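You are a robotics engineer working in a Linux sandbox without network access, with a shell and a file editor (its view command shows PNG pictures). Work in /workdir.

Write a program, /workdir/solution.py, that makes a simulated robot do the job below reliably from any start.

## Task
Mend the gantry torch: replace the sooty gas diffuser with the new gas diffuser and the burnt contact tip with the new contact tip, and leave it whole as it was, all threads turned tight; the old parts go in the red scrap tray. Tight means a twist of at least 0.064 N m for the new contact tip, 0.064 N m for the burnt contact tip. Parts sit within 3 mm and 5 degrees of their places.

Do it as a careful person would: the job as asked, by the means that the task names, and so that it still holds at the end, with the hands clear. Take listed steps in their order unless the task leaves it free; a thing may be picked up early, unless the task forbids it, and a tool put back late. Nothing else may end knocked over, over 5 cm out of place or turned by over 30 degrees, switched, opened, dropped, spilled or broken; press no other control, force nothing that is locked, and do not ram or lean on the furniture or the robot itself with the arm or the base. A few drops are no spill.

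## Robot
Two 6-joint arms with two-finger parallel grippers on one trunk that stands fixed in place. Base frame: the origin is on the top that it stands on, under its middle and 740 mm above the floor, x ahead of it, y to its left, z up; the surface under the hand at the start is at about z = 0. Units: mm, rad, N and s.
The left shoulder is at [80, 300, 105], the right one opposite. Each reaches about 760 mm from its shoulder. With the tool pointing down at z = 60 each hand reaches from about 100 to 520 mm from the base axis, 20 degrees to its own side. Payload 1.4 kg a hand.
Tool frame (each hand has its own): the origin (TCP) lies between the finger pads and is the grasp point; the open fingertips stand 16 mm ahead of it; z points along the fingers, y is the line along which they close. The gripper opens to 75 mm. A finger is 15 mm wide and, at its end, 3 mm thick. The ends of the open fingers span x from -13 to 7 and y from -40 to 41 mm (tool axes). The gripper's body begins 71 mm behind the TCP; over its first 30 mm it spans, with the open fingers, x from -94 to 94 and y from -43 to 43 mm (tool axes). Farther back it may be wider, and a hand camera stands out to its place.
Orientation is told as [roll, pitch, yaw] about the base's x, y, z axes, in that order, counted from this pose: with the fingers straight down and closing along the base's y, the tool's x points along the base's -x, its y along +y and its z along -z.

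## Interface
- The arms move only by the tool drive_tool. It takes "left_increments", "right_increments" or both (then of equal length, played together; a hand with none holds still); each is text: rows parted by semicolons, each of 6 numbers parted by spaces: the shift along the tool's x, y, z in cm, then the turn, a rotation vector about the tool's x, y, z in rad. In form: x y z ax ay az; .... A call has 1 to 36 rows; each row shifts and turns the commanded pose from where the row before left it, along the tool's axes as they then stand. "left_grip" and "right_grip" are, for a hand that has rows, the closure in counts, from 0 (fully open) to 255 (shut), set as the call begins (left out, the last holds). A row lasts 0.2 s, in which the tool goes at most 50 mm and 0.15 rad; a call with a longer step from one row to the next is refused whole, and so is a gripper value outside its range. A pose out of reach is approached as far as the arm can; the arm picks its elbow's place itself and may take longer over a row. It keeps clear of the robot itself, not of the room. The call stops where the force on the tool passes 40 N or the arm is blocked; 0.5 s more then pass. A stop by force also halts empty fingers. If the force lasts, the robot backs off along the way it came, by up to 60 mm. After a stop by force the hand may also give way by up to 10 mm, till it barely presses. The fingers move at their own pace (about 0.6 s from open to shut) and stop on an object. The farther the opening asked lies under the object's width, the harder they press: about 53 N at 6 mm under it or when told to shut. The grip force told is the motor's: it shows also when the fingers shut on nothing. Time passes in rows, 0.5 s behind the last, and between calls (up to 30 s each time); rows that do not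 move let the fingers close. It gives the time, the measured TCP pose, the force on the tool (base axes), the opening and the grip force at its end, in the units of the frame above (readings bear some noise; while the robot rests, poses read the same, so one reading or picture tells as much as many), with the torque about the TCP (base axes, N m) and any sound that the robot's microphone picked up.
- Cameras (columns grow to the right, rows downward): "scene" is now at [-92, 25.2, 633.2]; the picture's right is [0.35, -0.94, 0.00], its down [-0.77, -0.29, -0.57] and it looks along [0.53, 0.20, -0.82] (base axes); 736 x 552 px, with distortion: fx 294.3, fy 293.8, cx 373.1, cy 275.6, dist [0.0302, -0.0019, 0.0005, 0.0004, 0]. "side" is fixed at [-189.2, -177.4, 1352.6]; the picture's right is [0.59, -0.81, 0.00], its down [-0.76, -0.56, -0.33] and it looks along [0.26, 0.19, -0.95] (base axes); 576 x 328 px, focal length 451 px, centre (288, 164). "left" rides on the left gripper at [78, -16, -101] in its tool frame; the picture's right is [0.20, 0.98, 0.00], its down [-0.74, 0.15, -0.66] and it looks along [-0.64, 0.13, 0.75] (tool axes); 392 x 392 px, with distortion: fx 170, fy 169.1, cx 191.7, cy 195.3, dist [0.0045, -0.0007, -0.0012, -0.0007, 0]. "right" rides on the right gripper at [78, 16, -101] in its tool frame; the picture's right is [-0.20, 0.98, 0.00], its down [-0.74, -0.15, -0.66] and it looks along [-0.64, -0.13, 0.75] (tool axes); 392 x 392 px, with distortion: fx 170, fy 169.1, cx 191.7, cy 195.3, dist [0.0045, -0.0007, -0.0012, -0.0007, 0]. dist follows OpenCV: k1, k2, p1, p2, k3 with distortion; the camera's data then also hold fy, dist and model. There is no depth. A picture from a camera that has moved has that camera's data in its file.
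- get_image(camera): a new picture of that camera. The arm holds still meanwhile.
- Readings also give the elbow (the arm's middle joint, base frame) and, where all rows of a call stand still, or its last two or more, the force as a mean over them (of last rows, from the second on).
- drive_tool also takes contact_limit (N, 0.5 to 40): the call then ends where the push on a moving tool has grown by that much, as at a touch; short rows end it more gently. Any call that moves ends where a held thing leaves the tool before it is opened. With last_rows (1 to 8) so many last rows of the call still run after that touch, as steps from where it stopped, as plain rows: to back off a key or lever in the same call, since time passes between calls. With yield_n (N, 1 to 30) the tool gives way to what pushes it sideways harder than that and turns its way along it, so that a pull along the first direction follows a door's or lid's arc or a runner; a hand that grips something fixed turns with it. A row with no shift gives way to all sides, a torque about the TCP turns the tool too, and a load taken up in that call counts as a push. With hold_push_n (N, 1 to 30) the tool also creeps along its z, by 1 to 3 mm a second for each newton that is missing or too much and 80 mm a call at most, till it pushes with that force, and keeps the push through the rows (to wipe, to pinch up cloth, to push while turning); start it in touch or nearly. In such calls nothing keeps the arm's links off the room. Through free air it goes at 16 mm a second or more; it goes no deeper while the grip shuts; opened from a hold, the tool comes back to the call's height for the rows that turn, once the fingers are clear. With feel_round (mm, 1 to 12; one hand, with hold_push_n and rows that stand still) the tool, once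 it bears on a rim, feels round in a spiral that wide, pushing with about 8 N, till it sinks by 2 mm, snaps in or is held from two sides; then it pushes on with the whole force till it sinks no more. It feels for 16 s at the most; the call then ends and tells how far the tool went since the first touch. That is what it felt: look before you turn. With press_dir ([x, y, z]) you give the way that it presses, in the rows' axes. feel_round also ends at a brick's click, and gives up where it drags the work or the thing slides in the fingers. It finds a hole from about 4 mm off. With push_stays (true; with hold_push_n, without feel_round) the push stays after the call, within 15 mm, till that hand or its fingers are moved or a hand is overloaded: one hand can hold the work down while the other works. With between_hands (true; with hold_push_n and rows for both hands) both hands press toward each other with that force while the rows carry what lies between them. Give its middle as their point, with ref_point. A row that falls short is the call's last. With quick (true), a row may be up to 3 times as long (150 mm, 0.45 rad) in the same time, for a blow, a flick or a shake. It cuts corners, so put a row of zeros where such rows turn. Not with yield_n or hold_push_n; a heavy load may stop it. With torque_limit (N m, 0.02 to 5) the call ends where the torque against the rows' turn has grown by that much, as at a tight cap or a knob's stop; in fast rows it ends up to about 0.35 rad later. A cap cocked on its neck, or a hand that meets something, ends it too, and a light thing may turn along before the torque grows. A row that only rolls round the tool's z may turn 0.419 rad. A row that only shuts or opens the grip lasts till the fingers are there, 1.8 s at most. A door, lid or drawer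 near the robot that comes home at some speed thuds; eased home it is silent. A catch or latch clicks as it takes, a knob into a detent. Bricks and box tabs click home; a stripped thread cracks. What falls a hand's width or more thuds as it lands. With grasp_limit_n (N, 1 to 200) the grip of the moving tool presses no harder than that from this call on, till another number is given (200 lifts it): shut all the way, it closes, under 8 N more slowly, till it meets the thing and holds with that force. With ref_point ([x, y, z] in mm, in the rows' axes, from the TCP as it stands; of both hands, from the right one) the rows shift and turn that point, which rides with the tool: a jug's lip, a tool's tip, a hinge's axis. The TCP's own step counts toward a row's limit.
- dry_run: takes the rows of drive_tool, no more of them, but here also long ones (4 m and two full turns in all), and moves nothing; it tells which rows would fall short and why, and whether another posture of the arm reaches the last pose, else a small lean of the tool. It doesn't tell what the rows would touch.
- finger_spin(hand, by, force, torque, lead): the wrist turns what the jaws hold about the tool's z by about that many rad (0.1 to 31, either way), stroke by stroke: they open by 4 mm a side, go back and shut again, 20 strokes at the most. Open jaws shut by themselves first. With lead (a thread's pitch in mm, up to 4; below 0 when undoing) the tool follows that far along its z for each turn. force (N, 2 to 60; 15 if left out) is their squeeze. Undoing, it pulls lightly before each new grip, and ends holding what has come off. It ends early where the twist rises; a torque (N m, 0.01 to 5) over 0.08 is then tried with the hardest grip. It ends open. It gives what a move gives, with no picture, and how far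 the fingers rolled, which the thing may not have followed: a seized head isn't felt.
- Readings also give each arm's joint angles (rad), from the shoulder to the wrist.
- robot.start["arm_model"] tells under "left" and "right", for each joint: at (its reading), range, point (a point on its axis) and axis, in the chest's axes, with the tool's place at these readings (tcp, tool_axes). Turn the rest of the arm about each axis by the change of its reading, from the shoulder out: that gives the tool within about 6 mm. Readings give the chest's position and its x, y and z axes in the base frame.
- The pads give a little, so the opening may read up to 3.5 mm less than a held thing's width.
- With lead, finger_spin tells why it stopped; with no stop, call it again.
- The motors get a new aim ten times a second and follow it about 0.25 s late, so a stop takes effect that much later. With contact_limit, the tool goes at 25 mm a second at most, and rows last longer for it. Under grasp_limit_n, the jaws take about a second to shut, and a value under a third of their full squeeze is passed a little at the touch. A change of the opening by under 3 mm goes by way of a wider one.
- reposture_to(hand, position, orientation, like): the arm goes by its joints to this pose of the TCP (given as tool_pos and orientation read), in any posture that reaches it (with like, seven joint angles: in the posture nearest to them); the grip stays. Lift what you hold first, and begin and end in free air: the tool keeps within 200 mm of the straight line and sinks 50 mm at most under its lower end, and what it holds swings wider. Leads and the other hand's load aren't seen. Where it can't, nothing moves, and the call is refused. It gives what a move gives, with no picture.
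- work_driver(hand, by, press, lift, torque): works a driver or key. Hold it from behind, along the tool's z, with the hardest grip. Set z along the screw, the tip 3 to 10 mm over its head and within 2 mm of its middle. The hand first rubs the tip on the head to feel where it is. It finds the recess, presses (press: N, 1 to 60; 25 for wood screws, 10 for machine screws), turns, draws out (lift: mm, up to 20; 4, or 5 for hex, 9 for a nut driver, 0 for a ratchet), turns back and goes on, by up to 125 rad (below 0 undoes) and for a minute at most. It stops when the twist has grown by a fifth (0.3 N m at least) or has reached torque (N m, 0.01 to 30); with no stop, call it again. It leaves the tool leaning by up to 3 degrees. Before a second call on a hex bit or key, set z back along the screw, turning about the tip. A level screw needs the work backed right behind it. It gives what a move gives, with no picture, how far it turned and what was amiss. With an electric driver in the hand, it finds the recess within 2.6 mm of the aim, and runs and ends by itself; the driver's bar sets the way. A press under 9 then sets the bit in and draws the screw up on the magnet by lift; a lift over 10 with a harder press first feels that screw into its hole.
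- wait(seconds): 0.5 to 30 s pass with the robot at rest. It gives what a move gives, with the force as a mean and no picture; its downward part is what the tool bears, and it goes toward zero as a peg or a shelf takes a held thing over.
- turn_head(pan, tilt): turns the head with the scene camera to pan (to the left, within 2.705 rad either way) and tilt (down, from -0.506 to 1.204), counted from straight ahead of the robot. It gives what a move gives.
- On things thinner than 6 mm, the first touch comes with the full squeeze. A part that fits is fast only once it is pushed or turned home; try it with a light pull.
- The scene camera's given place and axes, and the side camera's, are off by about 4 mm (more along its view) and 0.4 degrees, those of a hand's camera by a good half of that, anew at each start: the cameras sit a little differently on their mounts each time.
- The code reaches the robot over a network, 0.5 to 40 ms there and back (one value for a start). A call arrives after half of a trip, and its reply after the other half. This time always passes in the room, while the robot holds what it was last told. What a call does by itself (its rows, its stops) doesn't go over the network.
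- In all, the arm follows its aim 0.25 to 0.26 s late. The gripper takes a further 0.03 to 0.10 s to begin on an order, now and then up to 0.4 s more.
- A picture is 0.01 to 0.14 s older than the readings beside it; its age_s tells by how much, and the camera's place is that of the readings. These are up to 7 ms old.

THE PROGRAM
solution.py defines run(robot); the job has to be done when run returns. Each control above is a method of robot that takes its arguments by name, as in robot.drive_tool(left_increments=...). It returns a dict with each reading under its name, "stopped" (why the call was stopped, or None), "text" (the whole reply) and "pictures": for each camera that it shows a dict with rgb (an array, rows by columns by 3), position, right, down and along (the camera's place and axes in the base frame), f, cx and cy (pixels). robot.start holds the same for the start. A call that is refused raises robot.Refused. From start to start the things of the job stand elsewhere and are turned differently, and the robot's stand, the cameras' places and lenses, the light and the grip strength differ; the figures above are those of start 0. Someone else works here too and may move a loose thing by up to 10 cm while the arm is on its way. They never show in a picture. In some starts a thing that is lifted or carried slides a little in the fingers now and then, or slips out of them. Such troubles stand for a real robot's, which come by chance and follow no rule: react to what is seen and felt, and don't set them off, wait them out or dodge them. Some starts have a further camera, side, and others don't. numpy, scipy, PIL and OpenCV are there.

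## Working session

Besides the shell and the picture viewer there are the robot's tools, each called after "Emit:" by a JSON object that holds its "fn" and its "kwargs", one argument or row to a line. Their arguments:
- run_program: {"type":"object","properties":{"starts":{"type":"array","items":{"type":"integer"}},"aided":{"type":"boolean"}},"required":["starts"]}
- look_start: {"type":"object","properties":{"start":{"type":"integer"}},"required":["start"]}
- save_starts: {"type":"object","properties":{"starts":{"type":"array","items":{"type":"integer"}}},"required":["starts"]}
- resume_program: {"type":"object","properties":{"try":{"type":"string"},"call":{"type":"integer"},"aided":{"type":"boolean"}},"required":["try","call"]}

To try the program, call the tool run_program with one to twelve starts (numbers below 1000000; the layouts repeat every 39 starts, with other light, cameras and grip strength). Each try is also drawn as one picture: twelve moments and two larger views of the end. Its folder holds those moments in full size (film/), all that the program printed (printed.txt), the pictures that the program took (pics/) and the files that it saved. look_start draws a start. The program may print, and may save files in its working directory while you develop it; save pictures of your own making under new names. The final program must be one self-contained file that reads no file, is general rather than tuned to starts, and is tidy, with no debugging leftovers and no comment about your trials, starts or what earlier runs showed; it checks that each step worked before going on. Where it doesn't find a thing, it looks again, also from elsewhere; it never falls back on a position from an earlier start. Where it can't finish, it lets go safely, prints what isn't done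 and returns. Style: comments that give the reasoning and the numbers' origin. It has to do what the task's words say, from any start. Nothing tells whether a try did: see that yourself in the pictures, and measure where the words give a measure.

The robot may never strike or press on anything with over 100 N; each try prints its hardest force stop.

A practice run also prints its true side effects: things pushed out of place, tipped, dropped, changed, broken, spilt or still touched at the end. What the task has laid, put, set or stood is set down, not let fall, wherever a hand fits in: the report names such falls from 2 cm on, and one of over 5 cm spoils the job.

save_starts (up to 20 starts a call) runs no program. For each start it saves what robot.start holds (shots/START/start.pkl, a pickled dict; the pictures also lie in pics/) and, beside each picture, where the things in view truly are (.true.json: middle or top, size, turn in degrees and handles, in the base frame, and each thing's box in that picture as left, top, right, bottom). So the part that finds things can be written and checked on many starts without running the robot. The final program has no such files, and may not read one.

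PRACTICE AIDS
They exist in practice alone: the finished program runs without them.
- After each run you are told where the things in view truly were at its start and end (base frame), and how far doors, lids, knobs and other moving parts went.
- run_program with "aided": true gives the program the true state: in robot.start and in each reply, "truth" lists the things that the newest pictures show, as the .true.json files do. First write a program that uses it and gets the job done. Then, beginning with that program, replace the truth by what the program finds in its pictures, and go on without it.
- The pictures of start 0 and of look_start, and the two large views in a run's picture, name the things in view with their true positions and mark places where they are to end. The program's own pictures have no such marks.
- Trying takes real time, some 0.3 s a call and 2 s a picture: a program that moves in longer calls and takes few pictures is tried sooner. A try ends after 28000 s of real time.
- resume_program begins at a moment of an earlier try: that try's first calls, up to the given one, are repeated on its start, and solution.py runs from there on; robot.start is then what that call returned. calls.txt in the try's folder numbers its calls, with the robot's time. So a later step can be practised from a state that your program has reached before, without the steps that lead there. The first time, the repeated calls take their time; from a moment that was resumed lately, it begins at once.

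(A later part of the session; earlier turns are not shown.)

```bash
cd /workdir/dev && cat k_job.py
```

```text
from k_cell import *

# ---------------------------------------------------------------------------
# Handling the parts
# ---------------------------------------------------------------------------

# Where a part's axis crosses the pads (tool frame). A lying tip is too thin for the deep grip;
# the corner grip is for one that stands close against something.
DEEP_GRIP, SHALLOW_GRIP, CORNER_GRIP = np.array([(-1, 0, 8), (1, 0, 12.5), (-2, 0, 11.5)])
# The fingers' angle to the part's axis, best first. A lean of 0.28 keeps the wrist off its
# limit. A lying part is held slantwise, so that the hand is still above it once it is upright.
UPRIGHT_LEANS = (0.28, 0.42, 0.15, 0.56, 0.7, 0.85, 1.0)
CORNER_LEANS = (0.72, 0.85)  # from 0.7 on, the fingers' slanting edge stays behind their tips
RAISING_LEANS = (1.05, 1.2, 1.35)
LYING_LEANS = (-1.3, 1.85, -1.1, 2.0, 2.15, 1.35, 2.3)
SLACKS = (9, 3)  # mm; friction's lead puts the command up to 8 mm beyond the hand
GRIP_FORCE = 30  # N; the nozzle's O-rings take 12 N to pull

Way = namedtuple("Way", "cost spin hand hover")
Plan = namedtuple("Plan", "cost arm held opening way arc", defaults=[()])


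class Replan(Trouble):
    """A closer look has shown a thing to lie otherwise; its new place is known."""


def about_axis(angle):
    return pose(rotation=turn(UP * angle))


def grips_on(part, leans, point=DEEP_GRIP):
    """A part's poses in the tool frame."""
    return [inverse(hand_at(part.grip * UP, 0, lean) @ pose(-point)) for lean in leans]


class Handler(Cell):
    def ways(self, room, part, frame, held, opening, twist=0.0):
        """The ways to hold a part at `frame`, spun about its axis, each with a hover pose to
        come from; cheapest first. With `twist`, the hand must be free to turn that much more."""
        shut = hand_spheres(room.arm.name, part.width)
        both = np.vstack([shut, hand_spheres(room.arm.name, opening)])
        on_torch = frame[2, 3] > 50
        # Where the part already lies, it can't be in the way of anything.
        counts = [not on_torch and (frame is not part.frame or room.gaps(sphere[None]).min() > 0)
                  for sphere in part.spheres(frame)]
        spheres = np.vstack([both, part.spheres(held)[counts]])
        ways = []
        for spin in HEADINGS:
            hand = frame @ about_axis(spin) @ inverse(held)
            if abs(hand[2, 1]) > 0.12:  # the jaws stay level
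                continue
            # A part that has slid deep between the fingers can be let go a little above its place.
            cost = room.cost(hand if on_torch or frame is part.frame else raised(hand, 3), spheres)
            if twist and np.isfinite(cost):
                cost += 0.3 * room.cost(about_axis(twist) @ hand, spheres)
            if not np.isfinite(cost):
                continue
            if on_torch:  # straight up, till the part and the open fingers are clear of the rest
                exits = [(0.0, UP * (97 if part is self.nozzle else 48))]
            else:  # straight up, or back along the fingers and up
                exits = [(back + (75 - length) / 5, length * unit(UP - back * hand[:3, 2]))
                         for back in (0, 0.5, 1.7) for length in (75, 50)]
            best = np.inf, None
            for extra, away in exits:
                if extra < best[0]:
                    extra += np.mean([room.cost(pose(share * away) @ hand, spheres) for share in (0.25, 0.55, 1)])
                    best = min(best, (extra, away), key=lambda entry: entry[0])
            if best[1] is not None:
                ways.append(Way(cost + best[0], spin, hand, pose(best[1]) @ hand))
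        return sorted(ways, key=lambda way: way.cost)

    def plans(self, part, grips, goals, twist=0.0):
        """The ways to take a part so that it can be brought to one of goals(arm), cheapest first."""
        plans, rooms = [], [self.room(arm, part) for arm in self.arms]
        for rank, held in enumerate(grips):
            for room in rooms:
                for opening, narrow in (part.width + 18, 0), (part.width + 9, 6):
                    picks = self.ways(room, part, part.frame, held, opening)
                    if picks:
                        break
                places = picks and next(filter(None, (self.ways(room, part, goal, held, part.width + 10, twist)
                                                      for goal in goals(room.arm))), None)
                for pick in picks if places else ():
                    # The nozzle is to keep its turn, so it wants the same spin at both ends.
                    place = min(way.cost + 15 * (part is self.nozzle and way.spin != pick.spin) for way in places)
                    blind = 20 * sum(room.hides(part.centre, hand) for hand in (pick.hover, pick.hand))
                    plans.append(Plan(pick.cost + place + narrow + blind * (not part.mounted) + 4 * rank,
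                                      room.arm, held, opening, pick))
            if rank and len(plans) > 3 and min(plan.cost for plan in plans) < 4 * rank + 16:
                break
        return sorted(plans, key=lambda plan: plan.cost)

    def approach(self, part, plans):
        """Brings an open hand to the hover pose of the first plan that the robot allows."""
        for slack, plan in product(SLACKS, plans[:15]):
            if any(arm is not plan.arm and not is_parked(arm) for arm in self.arms):
                self.park()
            if abs(plan.arm.opening - plan.opening) > 2:
                plan.arm.jaws(plan.opening)
            if self.travel(plan.arm, plan.way.hover, *plan.arc[::-1], plan.way.hand, slack=slack):
                return plan
        raise Trouble(f"no hand gets at the {part.name}")

    def shut_on(self, arm, part, force=GRIP_FORCE):
        arm.jaws(0, force)
        self.check_grip(arm, part)

    def check_grip(self, arm, part):
        if not arm.holds(part):
            raise Trouble(f"the {part.name} is not in the fingers")

    def lift(self, arm, part, hover, stride=12.0):
        """Takes a gripped part away; from here on it counts as the arm's load."""
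        held = inverse(arm.hand) @ part.frame
        # The pads have centred it and set it parallel to themselves.
        axis = unit(held[:3, 2] * [1, 0, 1])
        arm.held = pose(carry(held, part.grip * UP) * [1, 0, 1] - part.grip * axis,
                        np.c_[np.cross(LEFTWARD, axis), LEFTWARD, axis])
        arm.load, part.frame, part.mounted = part, None, False
        self.taken_from = heading_of(arm.hand)
        arm.move(hover, stride=stride, free=False)
        self.check_grip(arm, part)

    def measure_load(self, arm, view):
        """Fits the held part's place between the pads. It may have slid farther than one fit
        reaches, so fits start from several places along its axis. The nozzle's O-rings may also
        have tilted it; a picture tells that to some 0.05 rad, so it is believed from 0.09 rad on."""
        part, before = arm.load, arm.hand @ arm.held
        fits = [part.fit_outline(view, arm, before @ pose(slid * UP), (0.7, 0.4, 2.5, 0.005, 0.005))
                for slid in (0, -4, -8, -12, 4)]
        merits = [agreeing * (0.2 + self.share_seen(view, part, frame)) for frame, agreeing in fits]
        frame, agreeing = fits[np.argmax(merits * np.array([1.25, 1, 1, 1, 1]))]
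        if part is self.nozzle:
            tilted, more = part.fit_outline(view, arm, frame, (1.0, 0.4, 3.0, 0.005, 0.1))
            if norm(tilted[:3, 2] - before[:3, 2]) > 0.09:
                frame, agreeing = tilted, more
        self.fitted = step_of(inverse(before) @ frame), agreeing  # dev
        if agreeing > 15:
            arm.held = inverse(arm.hand) @ frame

    def pick_up(self, part, plans):
        """Takes a loose part. It is looked for again from the hover pose and from just above it,
        since only there the arm's errors cancel, and since someone may have moved it."""
        plan = self.approach(part, plans)
        arm, planned = plan.arm, part.frame
        away = plan.way.hover[:3, 3] - plan.way.hand[:3, 3]
        near = np.clip((part.length - part.grip + 16 if part.standing else 30) / away[2], 0.35, 0.8)
        for share in near, 0:
            if not self.sees(self.look(arm), part, arm):
                part.refuted.append(part.centre)
                part.frame = None
                raise Trouble(f"the {part.name} is no longer there")
            change = part.frame @ inverse(planned)
            if norm(carry(change, carry(planned, part.middle)) - carry(planned, part.middle)) > 20 or \
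                    norm(turn_of(change[:3, :3])) > 0.4:
                raise Replan(f"the {part.name} lies otherwise than it seemed")
            hand = change @ plan.way.hand
            arm.move(pose(share * away) @ hand, stride=10.0)
        arm.settle(hand, 0.8, carry(plan.held, part.grip * UP), height=1.0)
        self.shut_on(arm, part)
        self.lift(arm, part, pose(away) @ arm.hand)
        return arm

    def take_off(self, part, plans):
        """Pulls the nozzle or a diffuser off the torch."""
        plan = self.approach(part, plans)
        arm, way = plan.arm, plan.way
        self.look(arm)
        self.grip_on_torch(arm, part, way.hand, plan.held)
        self.lift(arm, part, way.hover)
        if arm.hand[2, 3] < way.hover[2, 3] - 8:
            raise Trouble(f"the {part.name} does not come off")
        return arm

    def grip_on_torch(self, arm, part, hand, held, force=GRIP_FORCE):
        arm.move(hand, stride=10.0)
        arm.settle(hand, 0.7, carry(held, part.grip * UP))
        try:
            self.shut_on(arm, part, force)
        except Trouble:
            part.mounted, part.frame = False, None
            raise

    def bring(self, arm, goals, twist=0.0, count=1):
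        """Carries the load to hover over one of the goal frames; gives the frame, the way and a view."""
        part, room = arm.load, self.room(arm)
        goals = iter(goals)
        while True:
            batch = [goal for _, goal in zip(range(count), goals)]
            if not batch:
                raise Trouble(f"the {part.name} can't be brought to its place")
            options = [(way.cost + 15 * (part is self.nozzle and abs(wrapped(way.spin - self.taken_from)) > 0.15), goal, way)
                       for goal in batch for way in self.ways(room, part, goal, arm.held, part.width + 10, twist)]
            for slack, (_, goal, way) in product(SLACKS, sorted(options, key=lambda option: option[0])[:8]):
                if self.travel(arm, way.hover, way.hand, slack=slack):
                    self.check_grip(arm, part)
                    view = self.look(arm)
                    self.measure_load(arm, view)
                    return goal, way, view

    def let_go(self, arm, part, away):
        """Lets the joints' push fall off, opens and withdraws."""
        arm.follow([arm.link], free=False)
        arm.jaws(part.width + 13)
        arm.load = None
        arm.move(pose(away) @ arm.hand, stride=12.0)

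    def set_down(self, arm, goal, way):
        """Lowers the load onto a level. The aim lies 3 mm deeper, for the arm's errors; the
        soft joints make a light touch of it."""
        part = arm.load
        hand = goal @ about_axis(way.spin) @ inverse(arm.held)
        arm.move(raised(hand, 12), stride=12.0)
        arm.move(raised(hand, -3), stride=4.0, free=False)
        self.check_grip(arm, part)
        part.frame, part.votes = pose((arm.hand @ arm.held)[:3, 3] * FLAT + goal[2, 3] * UP, goal[:3, :3]), 0
        self.let_go(arm, part, way.hover[:3, 3] - way.hand[:3, 3])

    def spots_for(self, arm, part, postures, count=6):
        for spot in self.free_spots(arm, part)[:3 * count:3]:
            for posture in postures:
                yield pose(spot - carry(posture, part.middle) * FLAT) @ posture

    def put_aside(self, arm):
        part = arm.load
        self.set_down(arm, *self.bring(arm, self.spots_for(arm, part, part.postures[:1] + part.postures[1::3]))[:2])

    def stages(self, part, grips, goals, twist):
        """Frames on open bench from which a part can go straight to its goal, best first."""
        now, scored = part.frame, []
        postures = part.postures[:1] if part.standing else part.postures[1::3]
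        for frame in [frame for arm in self.arms for frame in self.spots_for(arm, part, postures, 2)]:
            part.frame = frame
            scored += [(plan.cost, frame) for plan in self.plans(part, grips[:3], goals, twist)[:1]]
        part.frame = now
        return [frame for _, frame in sorted(scored, key=lambda entry: entry[0])]

    def fetch(self, part, goals, upright=True, twist=0.0):
        """Gets a loose part into a hand that can bring it to one of goals(arm). Where no grip
        suits both places, the part is first laid out on open bench."""
        for _ in range(5):
            self.park()
            if part.standing:
                grips = level = grips_on(part, UPRIGHT_LEANS) + grips_on(part, CORNER_LEANS, CORNER_GRIP)
            else:
                point = DEEP_GRIP if part.width > 15 else SHALLOW_GRIP
                level = grips_on(part, LYING_LEANS, point)
                grips = grips_on(part, RAISING_LEANS, point) if upright else level
            try:
                plans = self.plans(part, grips, goals, twist)
                if plans:
                    return self.pick_up(part, plans)
                stages = self.stages(part, grips, goals, twist)
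                plans = self.plans(part, level, lambda arm: stages)
                if not plans:  # perhaps it lies otherwise than it seemed
                    if not self.confirm(part, []):
                        self.search(part)
                    continue
                arm = self.pick_up(part, plans)
                self.set_down(arm, *self.bring(arm, stages, count=8)[:2])
            except Replan:
                self.rise()
        raise Trouble(f"no good grip on the {part.name} is found")

    def rise(self):
        """Takes any hand that is down among things straight up."""
        for arm in self.arms:
            if not (is_parked(arm) and arm.in_step):
                hand = arm.hand
                over_torch = norm(hand[:2, 3]) < 40
                top = (222 if arm.load is self.nozzle else 175) if over_torch else 95
                for height in np.arange(top - hand[2, 3], 5, -15):
                    if in_range(arm.angles_for(raised(hand, height))):
                        arm.move(raised(hand, height), stride=12.0, free=False)
                        break
                if not arm.in_step:
                    arm.get_in_step()
```

```bash
cd /workdir/dev && cat k_cell.py
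```

```text
from k_find import *

# ---------------------------------------------------------------------------
# The work cell: what stands where, looking, and getting about
# ---------------------------------------------------------------------------

HEADINGS = np.radians(np.arange(-180, 180, 15))


class Cell:
    def __init__(self, robot):
        self.robot = robot
        self.arms = [Arm(robot, name) for name in ("right", "left")]
        # Sizes from the hand cameras' pictures and the jaws' opening. The tips are held on the
        # hexagon, the nozzle on its straight part, the diffuser clear of the seat below it.
        self.nozzle = Part("nozzle", copper, NOZZLE, 65, 52, 27.5, 10)
        self.old_tip = Part("burnt contact tip", soot, TIP, 94, 20, 11, 4)
        self.new_tip = BrightTip("new contact tip", copper, TIP, 94, 20, 11, 4)
        self.old_diffuser = Part("sooty gas diffuser", soot, DIFFUSER, 79, 13, 20, 0)
        self.new_diffuser = WhiteRing("new gas diffuser", grey, DIFFUSER, 79, 13, 20, 0)
        self.tray = Tray("scrap tray", scarlet, (50, 65), 32)
        self.rack = Box("tip rack", grey, (15, 45), 16)
        self.nozzle.blank = [circle(self.nozzle.length * UP, 11.5)[0]]  # its white mouth
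        for part in self.nozzle, self.old_tip, self.old_diffuser:
            part.mounted, part.frame = True, part.home
        self.things = [self.tray, self.rack, self.new_tip, self.new_diffuser,
                       self.nozzle, self.old_tip, self.old_diffuser]
        self.base = self.head = self.overview = None
        self.fixtures, self.leaflet = [], []

    # -- what is where

    def placed(self, *without):
        return [thing for thing in self.things if thing.frame is not None and thing not in without]

    def solids(self, arm, *without):
        """Everything that stands on the bench, as far as it is known, and the arm at rest."""
        return (self.fixtures + self.leaflet + [solid for thing in self.placed(*without) for solid in thing.solids()]
                + [solid for other in self.arms if other is not arm for solid in arm_solids(other)])

    def room(self, arm, *without):
        """The bench ends some 240 mm outside a shoulder at the least, and a wall may follow;
        the hand goes farther out only for a thing that lies there."""
        across = [carry(inverse(self.base), thing.centre)[1] for thing in self.placed()]
        sides = [Solid(self.base @ pose((0, side * (max(530, 170 + max(side * y for y in across)) + 100), 0)),
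                       0, 900, (900, 100)) for side in (1, -1)]
        return Room(arm, [BENCH, PLATE] + sides + self.solids(arm, *without))

    def in_tray(self, part):
        return (isinstance(part, Part) and part.frame is not None and self.tray.frame is not None
                and self.tray.floor.spans(part.centre))

    def on_bench(self, place):
        x, y, _ = carry(inverse(self.base), place)
        return -60 < x < 600 and abs(y) < 600

    def shown(self, view, arm, thing, *riders):
        """The pixels that are not taken up by what is already known, or by the hand itself."""
        without, shades = (thing, *riders), tones(view)
        pieces = [solid.outline() for solid in self.solids(arm, self.rack, *without)
                  if solid not in self.leaflet + BLACK_NECK]
        if self.tray in self.placed(*without) and thing.tone is not soot:
            pieces.append(carry(self.tray.frame, self.tray.pieces[0]))
        if arm:
            hand = arm.hand
            balls = hand_spheres(arm.name, arm.opening)[:-3]
            corners = np.vstack([np.eye(3), -np.eye(3)])
            pieces += [carry(hand, ball[:3] + 1.3 * ball[3] * corners) for ball in balls]
            if arm.load and arm.load not in without:
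                pieces += [carry(hand @ arm.held, piece) for piece in arm.load.pieces]
        shown = clear_of(view, pieces)
        # Copper that shows well within the black neck stands in front of it.
        neck = np.uint8(clear_of(view, [solid.outline() for solid in BLACK_NECK]) == 0)
        before = cv2.erode(neck, disc(3)) * shown * (thing.tone is copper) * (copper(*shades) > 0.5)
        before = cv2.dilate(cv2.morphologyEx(np.uint8(before), cv2.MORPH_OPEN, disc(1)), disc(8))
        shown = shown * np.maximum(1 - neck, before)
        # The leaflet and the rack are white all round. So they end where wood begins, or a dark
        # part that lies on it; the parts in the leaflet's drawings don't touch the wood.
        white = self.leaflet + (self.rack.solids() if self.rack in self.placed(thing) else [])
        insides = [clear_of(view, [solid.outline()]) == 0 for solid in white]
        inside = np.any([neck < 0, *insides], 0)
        bench = wood(*shades) | (thing.tone is not grey) & (thing.tone(*shades) > 0.2)
        bench = cv2.morphologyEx(np.uint8(bench & (shown > 0)), cv2.MORPH_OPEN, np.ones((3, 3)))
        labels = cv2.connectedComponents(bench)[1]
        islands = cv2.connectedComponents(np.uint8(inside & ~np.isin(labels, labels[~inside & (bench > 0)])))[1]
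        largest = [np.bincount(islands[mask & (islands > 0)], minlength=1).argmax() for mask in insides]
        return shown * ((islands == 0) | ~np.isin(islands, largest))

    def sees(self, view, thing, arm=None):
        """Looks for a loose thing in a view, and notes its place."""
        reach = np.inf
        if isinstance(thing, Part):
            reach = 30 * thing.width if arm else reach  # farther off, it is under six pixels wide
            thing.floors = [PLATE, *[tray.floor for tray in self.placed() if tray is self.tray], BENCH]
        before, riders = thing.frame, [part for part in self.things if thing is self.tray and self.in_tray(part)]
        found = thing.find(view, self.shown(view, arm, thing, *riders),
                           lambda place: self.on_bench(place) and norm(place - view.eye) < reach)
        for part in riders:
            part.frame = pose((thing.frame - before)[:3, 3]) @ part.frame
        if found and isinstance(thing, Part) and thing.standing:
            # Against the black neck a part looks longer, and so farther; but it can't be in the neck.
            out = thing.centre * FLAT - np.clip(thing.centre[1], 0, 80) * LEFTWARD
            thing.frame = pose(unit(out) * max(13 + thing.radius - norm(out), 0)) @ thing.frame
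        return found

    def share_seen(self, view, part, frame):
        """How much of a part's outline, were it at `frame`, has the part's colour."""
        cover = painted(view, [carry(frame, piece) for piece in part.pieces])
        cover = cv2.erode(cover, disc(1))
        return (part.tone(*tones(view)) * cover).sum() / (cover.sum() + 1e-9)

    # -- the head camera

    def head_picture(self):
        picture = self.robot.get_image(camera="scene")["pictures"]["scene"]
        return View(picture, given_pose(picture))

    def set_up(self):
        """Clears the head camera's view and ties the world frame to the torch."""
        for arm in self.arms:
            # A hand may begin just in front of the leaflet or just beside it. So it first
            # goes outward and a little back, and only then all the way back and up.
            arm.take(arm.reply)
            aside = pose((-25, 55 * SIDE[arm.name], 0)) @ arm.hand
            arm.move(aside, arm.shoulder @ hand_at((205, 65 * SIDE[arm.name], 85), 0, 0.3))
            arm.get_in_step()
            arm.follow(np.linspace(arm.link, PARKED[arm.name], 6)[1:])
        for pan in 0, 0.4, -0.4:
            self.robot.turn_head(pan=pan, tilt=1.0)
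            view = self.head_picture()
            torch = find_torch(view)
            if torch is not None:
                break
        else:
            raise Trouble("the torch is not to be seen")
        self.head = inverse(torch)
        self.base = inverse(pose(torch[:3, 3] * FLAT, turn(UP * turn_of(torch[:3, :3])[2])))
        self.fixtures = TORCH + robot_solids(self.base)
        for arm in self.arms:
            arm.shoulder = self.base @ arm.shoulder_in_base
        view.frame = self.head @ view.frame
        self.survey(view)

    def survey(self, view=None):
        """Finds the leaflet and all loose things afresh. What is not seen is taken to have stayed."""
        if view is None:
            self.park()
            view = self.head_picture()
            view.frame = self.head @ view.frame
        self.overview = view
        self.leaflet = find_leaflet(view, self.on_bench) or self.leaflet
        loose = [thing for thing in self.things if not thing.mounted
                 and all(thing is not arm.load for arm in self.arms)]
        return [thing for thing in loose if self.sees(view, thing)]

    def free_spots(self, arm, part):
        """Bare places on the bench, best first: apart from other things, handy to arm and torch."""
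        spots = carry(self.base, np.mgrid[50:430:25, -400:401:25, :1].reshape(3, -1).T)
        pixels = self.overview.project(spots[:, None] + np.vstack([circle((0, 0, 0), r)[0] for r in (10, 22, 34)]))
        bare = map_coordinates(1.0 * wood(*tones(self.overview)), pixels.T[::-1], order=0).min(0)
        room = Room(arm, [PLATE] + self.solids(arm, part))
        others = [thing.centre for thing in self.placed(part) if isinstance(thing, Part) and not thing.mounted]
        scored = []
        for spot in spots[bare > 0]:
            gap = room.gaps(np.array([[*spot + 10 * UP, 0]])).min()
            apart = min([norm(spot - centre) for centre in others] + [150])
            if gap > 40:
                scored.append((0.35 * norm(spot) + 0.4 * abs(norm((spot - arm.shoulder[:3, 3]) * FLAT) - 330)
                               - 1.5 * min(gap, 70) - apart, spot))
        return [spot for _, spot in sorted(scored, key=lambda entry: entry[0])]

    # -- getting about

    def spheres(self, arm):
        spheres = hand_spheres(arm.name, arm.opening)
        return np.vstack([spheres, arm.load.spheres(arm.held)]) if arm.load else spheres

    def travel(self, arm, hand, *then, margin=0.0, slack=0.0):
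        """Takes the hand to a pose if there is a way, also on to the poses `then` and `slack`
        mm round the last of them, for the corrections to come."""
        path = self.room(arm).route(arm.angles_for(hand), self.spheres(arm), margin)
        around = [pose(shift) @ last for last in then[-1:] for shift in circle(-slack * UP, slack, 4)[0]]
        if path is None or not arm.allows(path, [*then, *around]):
            return False
        arm.trail.append([*path[::-1], arm.link])
        arm.follow(path)
        return True

    def park(self):
        """Where no direct way is found, an arm goes back the way it came until there is one."""
        for arm in self.arms:
            while not is_parked(arm):
                path = self.room(arm).route(PARKED[arm.name], self.spheres(arm))
                if path is not None and arm.allows(path, []):
                    arm.follow(path)
                    break
                if not arm.trail:
                    raise Trouble(f"the {arm.name} arm has no way back")
                arm.follow(arm.trail.pop())
            arm.trail.clear()

    def vantage(self, arm, target, height, used=(), margin=0.0):
        """Takes the hand to where its camera has the target well clear of the fingers, from a
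        heading far from the `used` ones. False if it can't."""
        room, spheres, options = self.room(arm), self.spheres(arm), []
        # The picture is free from -0.15 to 0.65 rad off the fingers' direction.
        for lean, slant, drop in product((0.32, 0.45, 0.6), (0.3, 0.17, 0.05), (0, 35)):
            eye = (hand_at((height - drop) * UP, 0, lean) @ arm.mount)[:3, 3]
            back = eye[0] + eye[2] * np.tan(lean + slant)
            for heading in HEADINGS:
                hand = hand_at(target + (height - drop) * UP - back * turn(UP * heading)[:, 0], heading, lean)
                novelty = min([abs(wrapped(heading - other)) for other in used] + [1.0])
                options.append((room.cost(hand, spheres, margin) + 8 * (lean - slant) + drop / 12 - 12 * novelty, hand))
        options = sorted((o for o in options if np.isfinite(o[0])), key=lambda option: option[0])
        return any(self.travel(arm, hand, margin=margin) for _, hand in options[:12])

    # -- the hand cameras

    def look(self, arm):
        """A picture from the hand. Whatever it shows of the plate corrects the arm's errors."""
        view = arm.picture()
        self.sight_torch(arm, view)
        return view

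    def sight_torch(self, arm, view):
        slopes = arm.camera_slopes()
        doubt = slopes @ arm.doubt @ slopes.T
        start = np.zeros(6) if arm.sighted else rough_torch(view, doubt)
        if start is None:
            return False
        top = max([101] + [part.seat + part.length for part in self.things if part.mounted])
        into_hand = inverse(arm.hand)

        def edges(torch, reach):
            return plate_edges(view, torch, reach, lambda points: in_torch(points, top)
                               | in_hand(carry(into_hand @ torch, points), arm.opening))

        near = np.trace(doubt[:3, :3]) < 2.5**2
        step, covariance, agreeing = match(view, edges, np.eye(4), doubt,
                                           (4, 3, 2.5) if near else (8, 6, 4, 3, 2.5), start)
        # A whole view of the plate gives some 150 edges; a first fit must have most of them.
        if agreeing < (40 if arm.sighted else 90):
            return False
        view.frame = inverse(nudge(step)) @ view.frame
        arm.learn(view.frame, covariance)
        arm.sighted = True
        return True

    def calibrate(self, arm):
        """The readings are off by degrees and centimetres. Views of the plate from three
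        headings measure that; until the first is fitted, the hand keeps 45 mm from everything."""
        self.park()
        used, views, fingers = [], 0, False
        for _ in range(7):
            height, margin = ((150 + 25 * (views == 1), 10) if arm.sighted else (215, 45))
            if not self.vantage(arm, 55 * LEFTWARD, height, used, margin):
                break
            used.append(heading_of(arm.hand))
            view = arm.picture()
            fingers = fingers or arm.find_fingers(view)
            views += self.sight_torch(arm, view)
            if fingers and views >= 3:
                arm.calibrated = True
                return
        raise Trouble(f"the {arm.name} hand's camera gets no good view of the plate")

    def search(self, thing, maybe_mounted=False):
        """Finds a loose thing: with the head camera, else with the hands' cameras, first
        round the torch, which hides what stands behind it, then all over the bench."""
        if thing in self.survey():
            return
        grid = carry(self.base, [(x, y, 0) for y in (-150, 150, -380, 380) for x in (300, 130, 450)])
        for target, count in [(np.zeros(3), 2), *((place, 1) for place in grid)]:
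            for arm in sorted(self.arms, key=lambda arm: norm(arm.shoulder[:3, 3] - target))[:count]:
                used = []
                while len(used) < count and not arm.load and self.vantage(arm, target, 175, used, 5):
                    used.append(heading_of(arm.hand))
                    view = self.look(arm)
                    if maybe_mounted and count > 1 and self.share_seen(view, thing, raised(thing.home, 3)) > 0.6:
                        thing.mounted, thing.frame = True, raised(thing.home, thing.play)
                    if thing.mounted or self.sees(view, thing, arm) and self.confirm(thing, used[-1:]):
                        return self.park()
                self.park()
        raise Trouble(f"the {thing.name} is not to be found")

    def confirm(self, thing, used):
        """A half-hidden part that stands can look like one that lies farther off. So the hands
        look at its place from new headings, until two views agree."""
        for arm in sorted(self.arms, key=lambda arm: (is_parked(arm), norm(arm.shoulder[:3, 3] - thing.centre))):
            for _ in range(2):
                before = thing.centre
                if arm.load or not self.vantage(arm, before * FLAT, 165, used, 5):
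                    break
                used = [*used, heading_of(arm.hand)]
                if self.sees(self.look(arm), thing, arm) and norm(thing.centre - before) < 8:
                    return True
            self.park()
        thing.refuted.append(thing.centre)
        thing.frame = None
        return False
```

```bash
cd /workdir/dev && cat k_find.py
```

```text
from k_room import *

# ---------------------------------------------------------------------------
# Finding things: by their colour against the bench's wood, then by their outline
# ---------------------------------------------------------------------------


def disc(radius):
    return cv2.getStructuringElement(cv2.MORPH_ELLIPSE, (2 * radius + 1,) * 2)


def ramp(values, nought, one):
    return np.clip((values - nought) / (one - nought), 0, 1)


def tones(view):
    """Each pixel's redness, coolness and lightness, as logarithms relative to the wood.
    That takes out the light's and the camera's colour cast. The wood's grain stays within
    0.05, 0.1 and 0.3 of zero."""
    red, green, blue = np.moveaxis(view.rgb, -1, 0)
    usual = np.median(view.rgb[(red > 1.35 * blue) & (red < 1.55 * green) & (red > 60)], 0)
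    red, green, blue = np.moveaxis(np.log((view.rgb + 4) / (usual + 4)), -1, 0)
    return red - green, blue - red, (red + green + blue) / 3


# Each ramp is centred on a pixel that is half wood. Copper has a redness of 0.3 to 0.55,
# the tray of 0.9 and more; white and grey have a coolness near 0.45, the plate of 1.4.
def copper(redness, coolness, lightness):
    return ramp(redness, 0.06, 0.2) * ramp(redness, 0.85, 0.7)


def scarlet(redness, coolness, lightness):
    return ramp(redness, 0.2, 0.6)


def grey(redness, coolness, lightness):
    return ramp(coolness, 0.1, 0.26) * ramp(coolness, 1.0, 0.8)


def soot(redness, coolness, lightness):
    """Dark in the red channel, which holds even where the tray tints a part."""
    return ramp(lightness + (redness - coolness) / 3, -0.5, -0.9) * ramp(coolness, 1.0, 0.8)


def wood(redness, coolness, lightness):
    return (abs(redness) < 0.12) & (abs(coolness) < 0.2)


def painted(view, pieces, corner=(0, 0), shape=None, fine=1):
    """How much of each pixel (in a window) the hulls of some point sets (world frame) cover."""
    shape = shape or view.rgb.shape[:2]
    canvas = np.zeros((shape[0] * fine, shape[1] * fine), np.uint8)
    for points in pieces:
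        points = points[(points - view.eye) @ view.frame[:3, 2] > 15]
        if len(points) > 2:
            pixels = ((view.project(points) - corner + 0.5) * fine - 0.5) * 16
            cv2.fillConvexPoly(canvas, cv2.convexHull(pixels.round().astype(np.int32)), 255, shift=4)
    return cv2.resize(canvas, shape[::-1], interpolation=cv2.INTER_AREA) / 255


def clear_of(view, pieces):
    """The pixels that the hulls of some point sets leave free, with a pixel to spare."""
    return 1 - cv2.dilate(painted(view, pieces), disc(1))


def centroid(weights):
    moments = cv2.moments(weights.astype(np.float32))
    return np.array([moments["m10"], moments["m01"]]) / (moments["m00"] + 1e-9)


class Thing:
    """Something that lies loose on the bench. Its frame has the origin at its foot."""

    def __init__(self, name, tone, pieces, postures):
        self.name, self.tone, self.pieces, self.postures = name, tone, pieces, postures
        self.middle = UP * np.vstack(pieces)[:, 2].max() / 2
        self.frame, self.votes, self.mounted = None, 0, False
        self.refuted = []  # places where it seemed to be, but a close look showed nothing
        self.floors = [BENCH]  # what it may rest on, from the highest down
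        self.blank = []  # faces of another colour, which count neither for nor against it

    @property
    def centre(self):
        return carry(self.frame, self.middle)

    def likeness(self, view, shown):
        return self.tone(*tones(view))

    def laid(self, posture, view, pixel):
        """The thing in a posture with its middle at a pixel, on the highest floor that is there."""
        middle = carry(posture, self.middle)
        for floor in self.floors:
            place = view.on_level(pixel, middle[2] + floor.high)
            if floor.spans(place):
                break
        return pose(place - middle) @ posture

    def overlap(self, view, posture, blob, shown, corner, rounds):
        """Slides the thing's outline onto a blob; gives its frame and their overlap (0 to 1)."""
        pixel = corner + centroid(blob)
        for _ in range(rounds):
            frame = self.laid(posture, view, pixel)
            whole = painted(view, [carry(frame, piece) for piece in self.pieces], corner, blob.shape, 3)
            counted = 1 - painted(view, [carry(frame, face) for face in self.blank], corner, blob.shape)
            cover, seen = whole * shown * counted, blob * counted
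            if cover.sum() <= 0.3 * whole.sum():
                return frame, 0.0
            pixel = pixel + centroid(seen) - centroid(cover)
        overlap = np.minimum(cover, seen).sum() / np.maximum(cover, seen).sum()
        return self.laid(posture, view, pixel), overlap * (0.8 + 0.2 * (whole * shown).sum() / whole.sum())

    def find(self, view, shown, possible):
        """Looks for the thing among the `shown` pixels, at places for which possible(place) holds.

        In one view a standing part can look like a lying one; so the overlaps of all
        postures add up over the views in which the thing has stayed in its place."""
        likeness = cv2.morphologyEx(self.likeness(view, shown).astype(np.float32), cv2.MORPH_OPEN, disc(1)) * shown
        count, labels, stats, middles = cv2.connectedComponentsWithStats((likeness > 0.5).astype(np.uint8))
        best = 0.62, None, None  # a round blob overlaps a tip's outline by about a half
        for label in 1 + np.flatnonzero(stats[1:, cv2.CC_STAT_AREA] > 20):
            frame = self.laid(self.postures[0], view, middles[label])
            place = carry(frame, self.middle)
            if view.ray(middles[label])[2] > -0.2 or not possible(place):
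                continue
            x, y, width, height, area = stats[label]
            border = max(width, height) // 2 + 4
            corner = np.maximum([x - border, y - border], 0)
            window = np.s_[corner[1]:y + height + border, corner[0]:x + width + border]
            blob = likeness[window] * cv2.dilate((labels[window] == label).astype(np.uint8), np.ones((3, 3)))
            size = painted(view, [carry(frame, piece) for piece in self.pieces], corner, blob.shape).sum()
            if not 0.25 * size < area < 3.5 * size:
                continue
            votes = np.array([self.overlap(view, p, blob, shown[window], corner, 2)[1] for p in self.postures])
            stayed = self.frame is not None and norm((place - self.centre)[:2]) < 30
            votes = votes + 0.5 * stayed * self.votes
            frame, overlap = self.overlap(view, self.postures[votes.argmax()], blob, shown[window], corner, 5)
            overlap += 0.08 * stayed - 0.12 * sum(norm((place - wrong)[:2]) < 20 for wrong in self.refuted)
            best = max(best, (overlap, frame, votes), key=lambda entry: entry[0])
        if best[1] is not None:
            self.fit = best[0]  # dev
            self.frame, self.votes = best[1:]
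        return best[1] is not None


class Box(Thing):
    def __init__(self, name, tone, half, height):
        self.half, self.height = np.array(half, float), height
        super().__init__(name, tone, [Solid(pose(), 0, height, half).outline()],
                         [spun(pose(), np.zeros(3), a) for a in np.radians(np.arange(0, 180, 4))])

    def overlap(self, view, posture, blob, shown, corner, rounds):
        """Labels and holes leave gaps in a box's blob; its hull has none."""
        hull = cv2.convexHull(np.argwhere(blob > 0.5)[:, ::-1].astype(np.int32))
        filled = cv2.fillConvexPoly(blob.copy(), hull, 1.0) * shown
        return super().overlap(view, posture, filled, shown, corner, rounds)

    def solids(self):
        return [Solid(self.frame, 0, self.height, self.half, 1.0)]


class Tray(Box):
    FLOOR = 4.0

    def solids(self):
        """Four walls of 3 mm."""
        return [Solid(self.frame @ pose(np.r_[(self.half - 1.5) * way, 0]), 0, self.height,
                      self.half * (1 - abs(way)), 2.5)
                for way in np.array([(1, 0), (-1, 0), (0, 1), (0, -1)])]

    @property
    def floor(self):
        return Solid(self.frame, 0, self.FLOOR, self.half)


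class Part(Thing):
    """A round part of the torch: its (height, radius) profile, the height of its foot when
    it is home, the height on it and the width where the fingers hold it, and how far above
    home it rests before it is screwed or pressed on."""

    def __init__(self, name, tone, profile, seat, grip, width, play):
        self.profile, self.seat, self.grip, self.width, self.play = profile, seat, grip, width, play
        self.length, self.radius = np.max(profile, 0)
        rings = [circle(z * UP, r)[0] for z, r in profile]
        lying = pose((0, 0, width / 2), turn(LEFTWARD * np.pi / 2))
        super().__init__(name, tone, [np.vstack(pair) for pair in zip(rings, rings[1:]) if np.ptp(np.vstack(pair)[:, 2])],
                         [pose()] + [spun(lying, np.zeros(3), a) for a in np.radians(np.arange(0, 360, 10))])

    @property
    def home(self):
        return pose(self.seat * UP)

    @property
    def standing(self):
        return self.frame[2, 2] > 0.7

    def solids(self):
        return [Solid(self.frame, 0, self.length, radius=self.radius)]

    def fit_outline(self, view, arm, frame, spread):
        """Fits the outline, but for what the hand hides. `spread` is the doubt of a step about
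        the gripped point. Gives the new frame and the number of edges that agree."""
        into_hand, centre = inverse(arm.hand), pose(self.grip * UP)

        def edges(moved, reach):
            points, found, normals = turned_edges(view, moved @ inverse(centre), reach, self.profile,
                                                  lambda p: in_hand(carry(into_hand, p), arm.opening, 0.3))
            return points - self.grip * UP, found, normals

        step, _, agreeing = match(view, edges, frame @ centre, np.diag(np.r_[spread, 1e-4] ** 2), (8, 6, 4, 3, 2.5), blur=0.7)
        return frame @ centre @ nudge(step) @ inverse(centre), agreeing

    def spheres(self, frame):
        """Spheres along the part and round its rim; a little slim, as it may begin in touch."""
        radius = self.width / 2 - 1
        core = [(0, 0, z, radius) for z in np.linspace(radius + 1, self.length - radius, int(self.length / radius))]
        rim = np.c_[circle(2 * UP, self.profile[0][1] - 2)[0], np.ones(12)]
        spheres = np.vstack([core, rim])
        return np.c_[carry(frame, spheres[:, :3]), spheres[:, 3]]


class BrightTip(Part):
    """The new tip. Where it mirrors the blue plate it is nearly black; so near the plate,
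    black counts as well if it joins on to copper."""

    def likeness(self, view, shown):
        redness, coolness, lightness = tones(view)
        own = self.tone(redness, coolness, lightness)
        near = (painted(view, [Solid(PLATE.frame, 0, 36, PLATE.half, 6).outline()])
                * clear_of(view, [solid.outline() for solid in BLACK_NECK]))
        both = np.maximum(own, near * ramp(lightness, -0.6, -0.9) * ramp(coolness, 1.2, 0.9))
        count, labels = cv2.connectedComponents(cv2.morphologyEx(np.uint8(both * shown > 0.5), cv2.MORPH_OPEN, disc(1)))
        coppery = np.bincount(labels.ravel(), own.ravel(), count) > 0.25 * np.bincount(labels.ravel(), None, count)
        return np.where(coppery[labels], both, own)


class WhiteRing(Part):
    """The new diffuser. Its outline is much the same standing or lying and its wall takes on
    the wood's tint, but standing it shows a white rim round a dark bore of 14 mm."""

    def overlap(self, view, posture, blob, shown, corner, rounds):
        frame, overlap = super().overlap(view, posture, blob, shown, corner, rounds)
        if posture[2, 2] < 0.5:
            lit = view.colour(view.project([carry(frame, self.middle) + 8 * UP])).mean() > view.rgb[::4, ::4].mean()
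            return frame, 0.8 * overlap * lit
        shifts = np.mgrid[-7:7.1:0.5, -7:7.1:0.5, :1].reshape(3, -1, 1).transpose(1, 2, 0)
        bore, rim, beyond = [
            np.log(view.colour(view.project(circle(self.length * UP, r, 16)[0] + shifts, frame)).mean(-1) + 4)
            for r in (5.2, 8.5, 11.8)]
        best = np.argmax((2 * rim - bore - beyond).mean(1))
        contrast = np.percentile(rim[best] - np.maximum(bore[best], beyond[best]), 30)
        return frame @ pose(shifts[best, 0]), 0.95 * ramp(contrast, -0.1, 0.25) * (overlap > 0.4)


TIP = [(0, 3), (7, 3), (7, 6), (28, 6), (28, 5.2), (45, 3)]  # thread, hexagon, cone
DIFFUSER = [(0, 10), (20, 10)]
NOZZLE = [(0, 13.75), (57, 13.75), (76, 10.5)]


def find_torch(view):
    """The torch's frame in the frame of a view from the head, or None.

    The plate is the blue patch of its size; the fit of its edges, washers and nozzle tells
    which end is which."""
    blue = cv2.morphologyEx(is_blue(view.rgb).astype(np.uint8), cv2.MORPH_CLOSE, np.ones((5, 5)))
    count, labels, stats, _ = cv2.connectedComponentsWithStats(blue)
    doubt = np.diag(np.array([15, 15, 4, 0.007, 0.007, 0.06]) ** 2)  # the camera's errors, as told
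    best = 70, None
    for label in 1 + np.flatnonzero(stats[1:, cv2.CC_STAT_AREA] > 500):
        pixels = np.argwhere(labels == label)[:, ::-1]
        middle, sides, degrees = cv2.minAreaRect(view.on_level(pixels, PLATE_TOP)[:, :2].astype(np.float32))
        if abs(max(sides) - 215) > 30 or abs(min(sides) - 100) > 30:
            continue
        for angle in np.radians(degrees + 90 * (sides[0] > sides[1]) + np.array([0, 180])):
            torch = pose((*middle, 0), turn(UP * angle)) @ pose(-65 * LEFTWARD)

            def edges(frame, reach):
                return joined([plate_edges(view, frame, reach, lambda p: in_torch(p, 141)),
                               turned_edges(view, frame, reach, [(z + 65, r) for z, r in NOZZLE],
                                            lambda p: p[..., 2] < 0)])

            step, _, agreeing = match(view, edges, torch, doubt, (5, 4, 3, 2.5))
            best = max(best, (agreeing, torch @ nudge(step)), key=lambda entry: entry[0])
    return best[1]


LEAFLET_WIDTH, LEAFLET_HEIGHT, LEAFLET_LEAN, LEAFLET_LIP = 420, 282, 0.35, 4.5


def find_leaflet(view, possible):
    """The standing leaflet as a solid, from the straight line where its paper meets the wood."""
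    redness, coolness, lightness = tones(view)
    paper = (coolness > 0.2) & (lightness > 0.1)
    bench = (abs(redness) < 0.1) & (abs(coolness) < 0.15)
    rows, columns = np.nonzero(paper[:-4] & ~paper[1:-3] & bench[4:])
    points = view.on_level(np.c_[columns, rows + 0.5], 0)
    points = points[[possible(point) for point in points]]
    best = 60, None, None  # its lower edge is some 150 pixels long, the rack's 40
    for angle in np.radians(np.arange(-60, 60, 0.5)):
        depths = points @ turn(UP * angle)[:, 0]
        on_line = abs(depths - depths[:, None]) < 3
        row = on_line[on_line.sum(1).argmax()]
        best = max(best, (row.sum(), angle, points[row]), key=lambda entry: entry[0])
    if best[1] is None:
        return []
    rotation = turn(UP * best[1])
    depths, across, _ = (best[2] @ rotation).T
    across = across[abs(across - np.median(across)) < 0.65 * LEAFLET_WIDTH]
    frame = pose(rotation @ [depths.mean() - LEAFLET_LIP, (across.min() + across.max()) / 2, 0],
                 rotation @ turn(LEFTWARD * LEAFLET_LEAN))
    half_width = LEAFLET_WIDTH - min(np.ptp(across), LEAFLET_WIDTH) / 2  # allows for a hidden end
    return [Solid(frame @ pose(80 * AHEAD), -10, LEAFLET_HEIGHT + 6, (80, half_width), 6)]
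```

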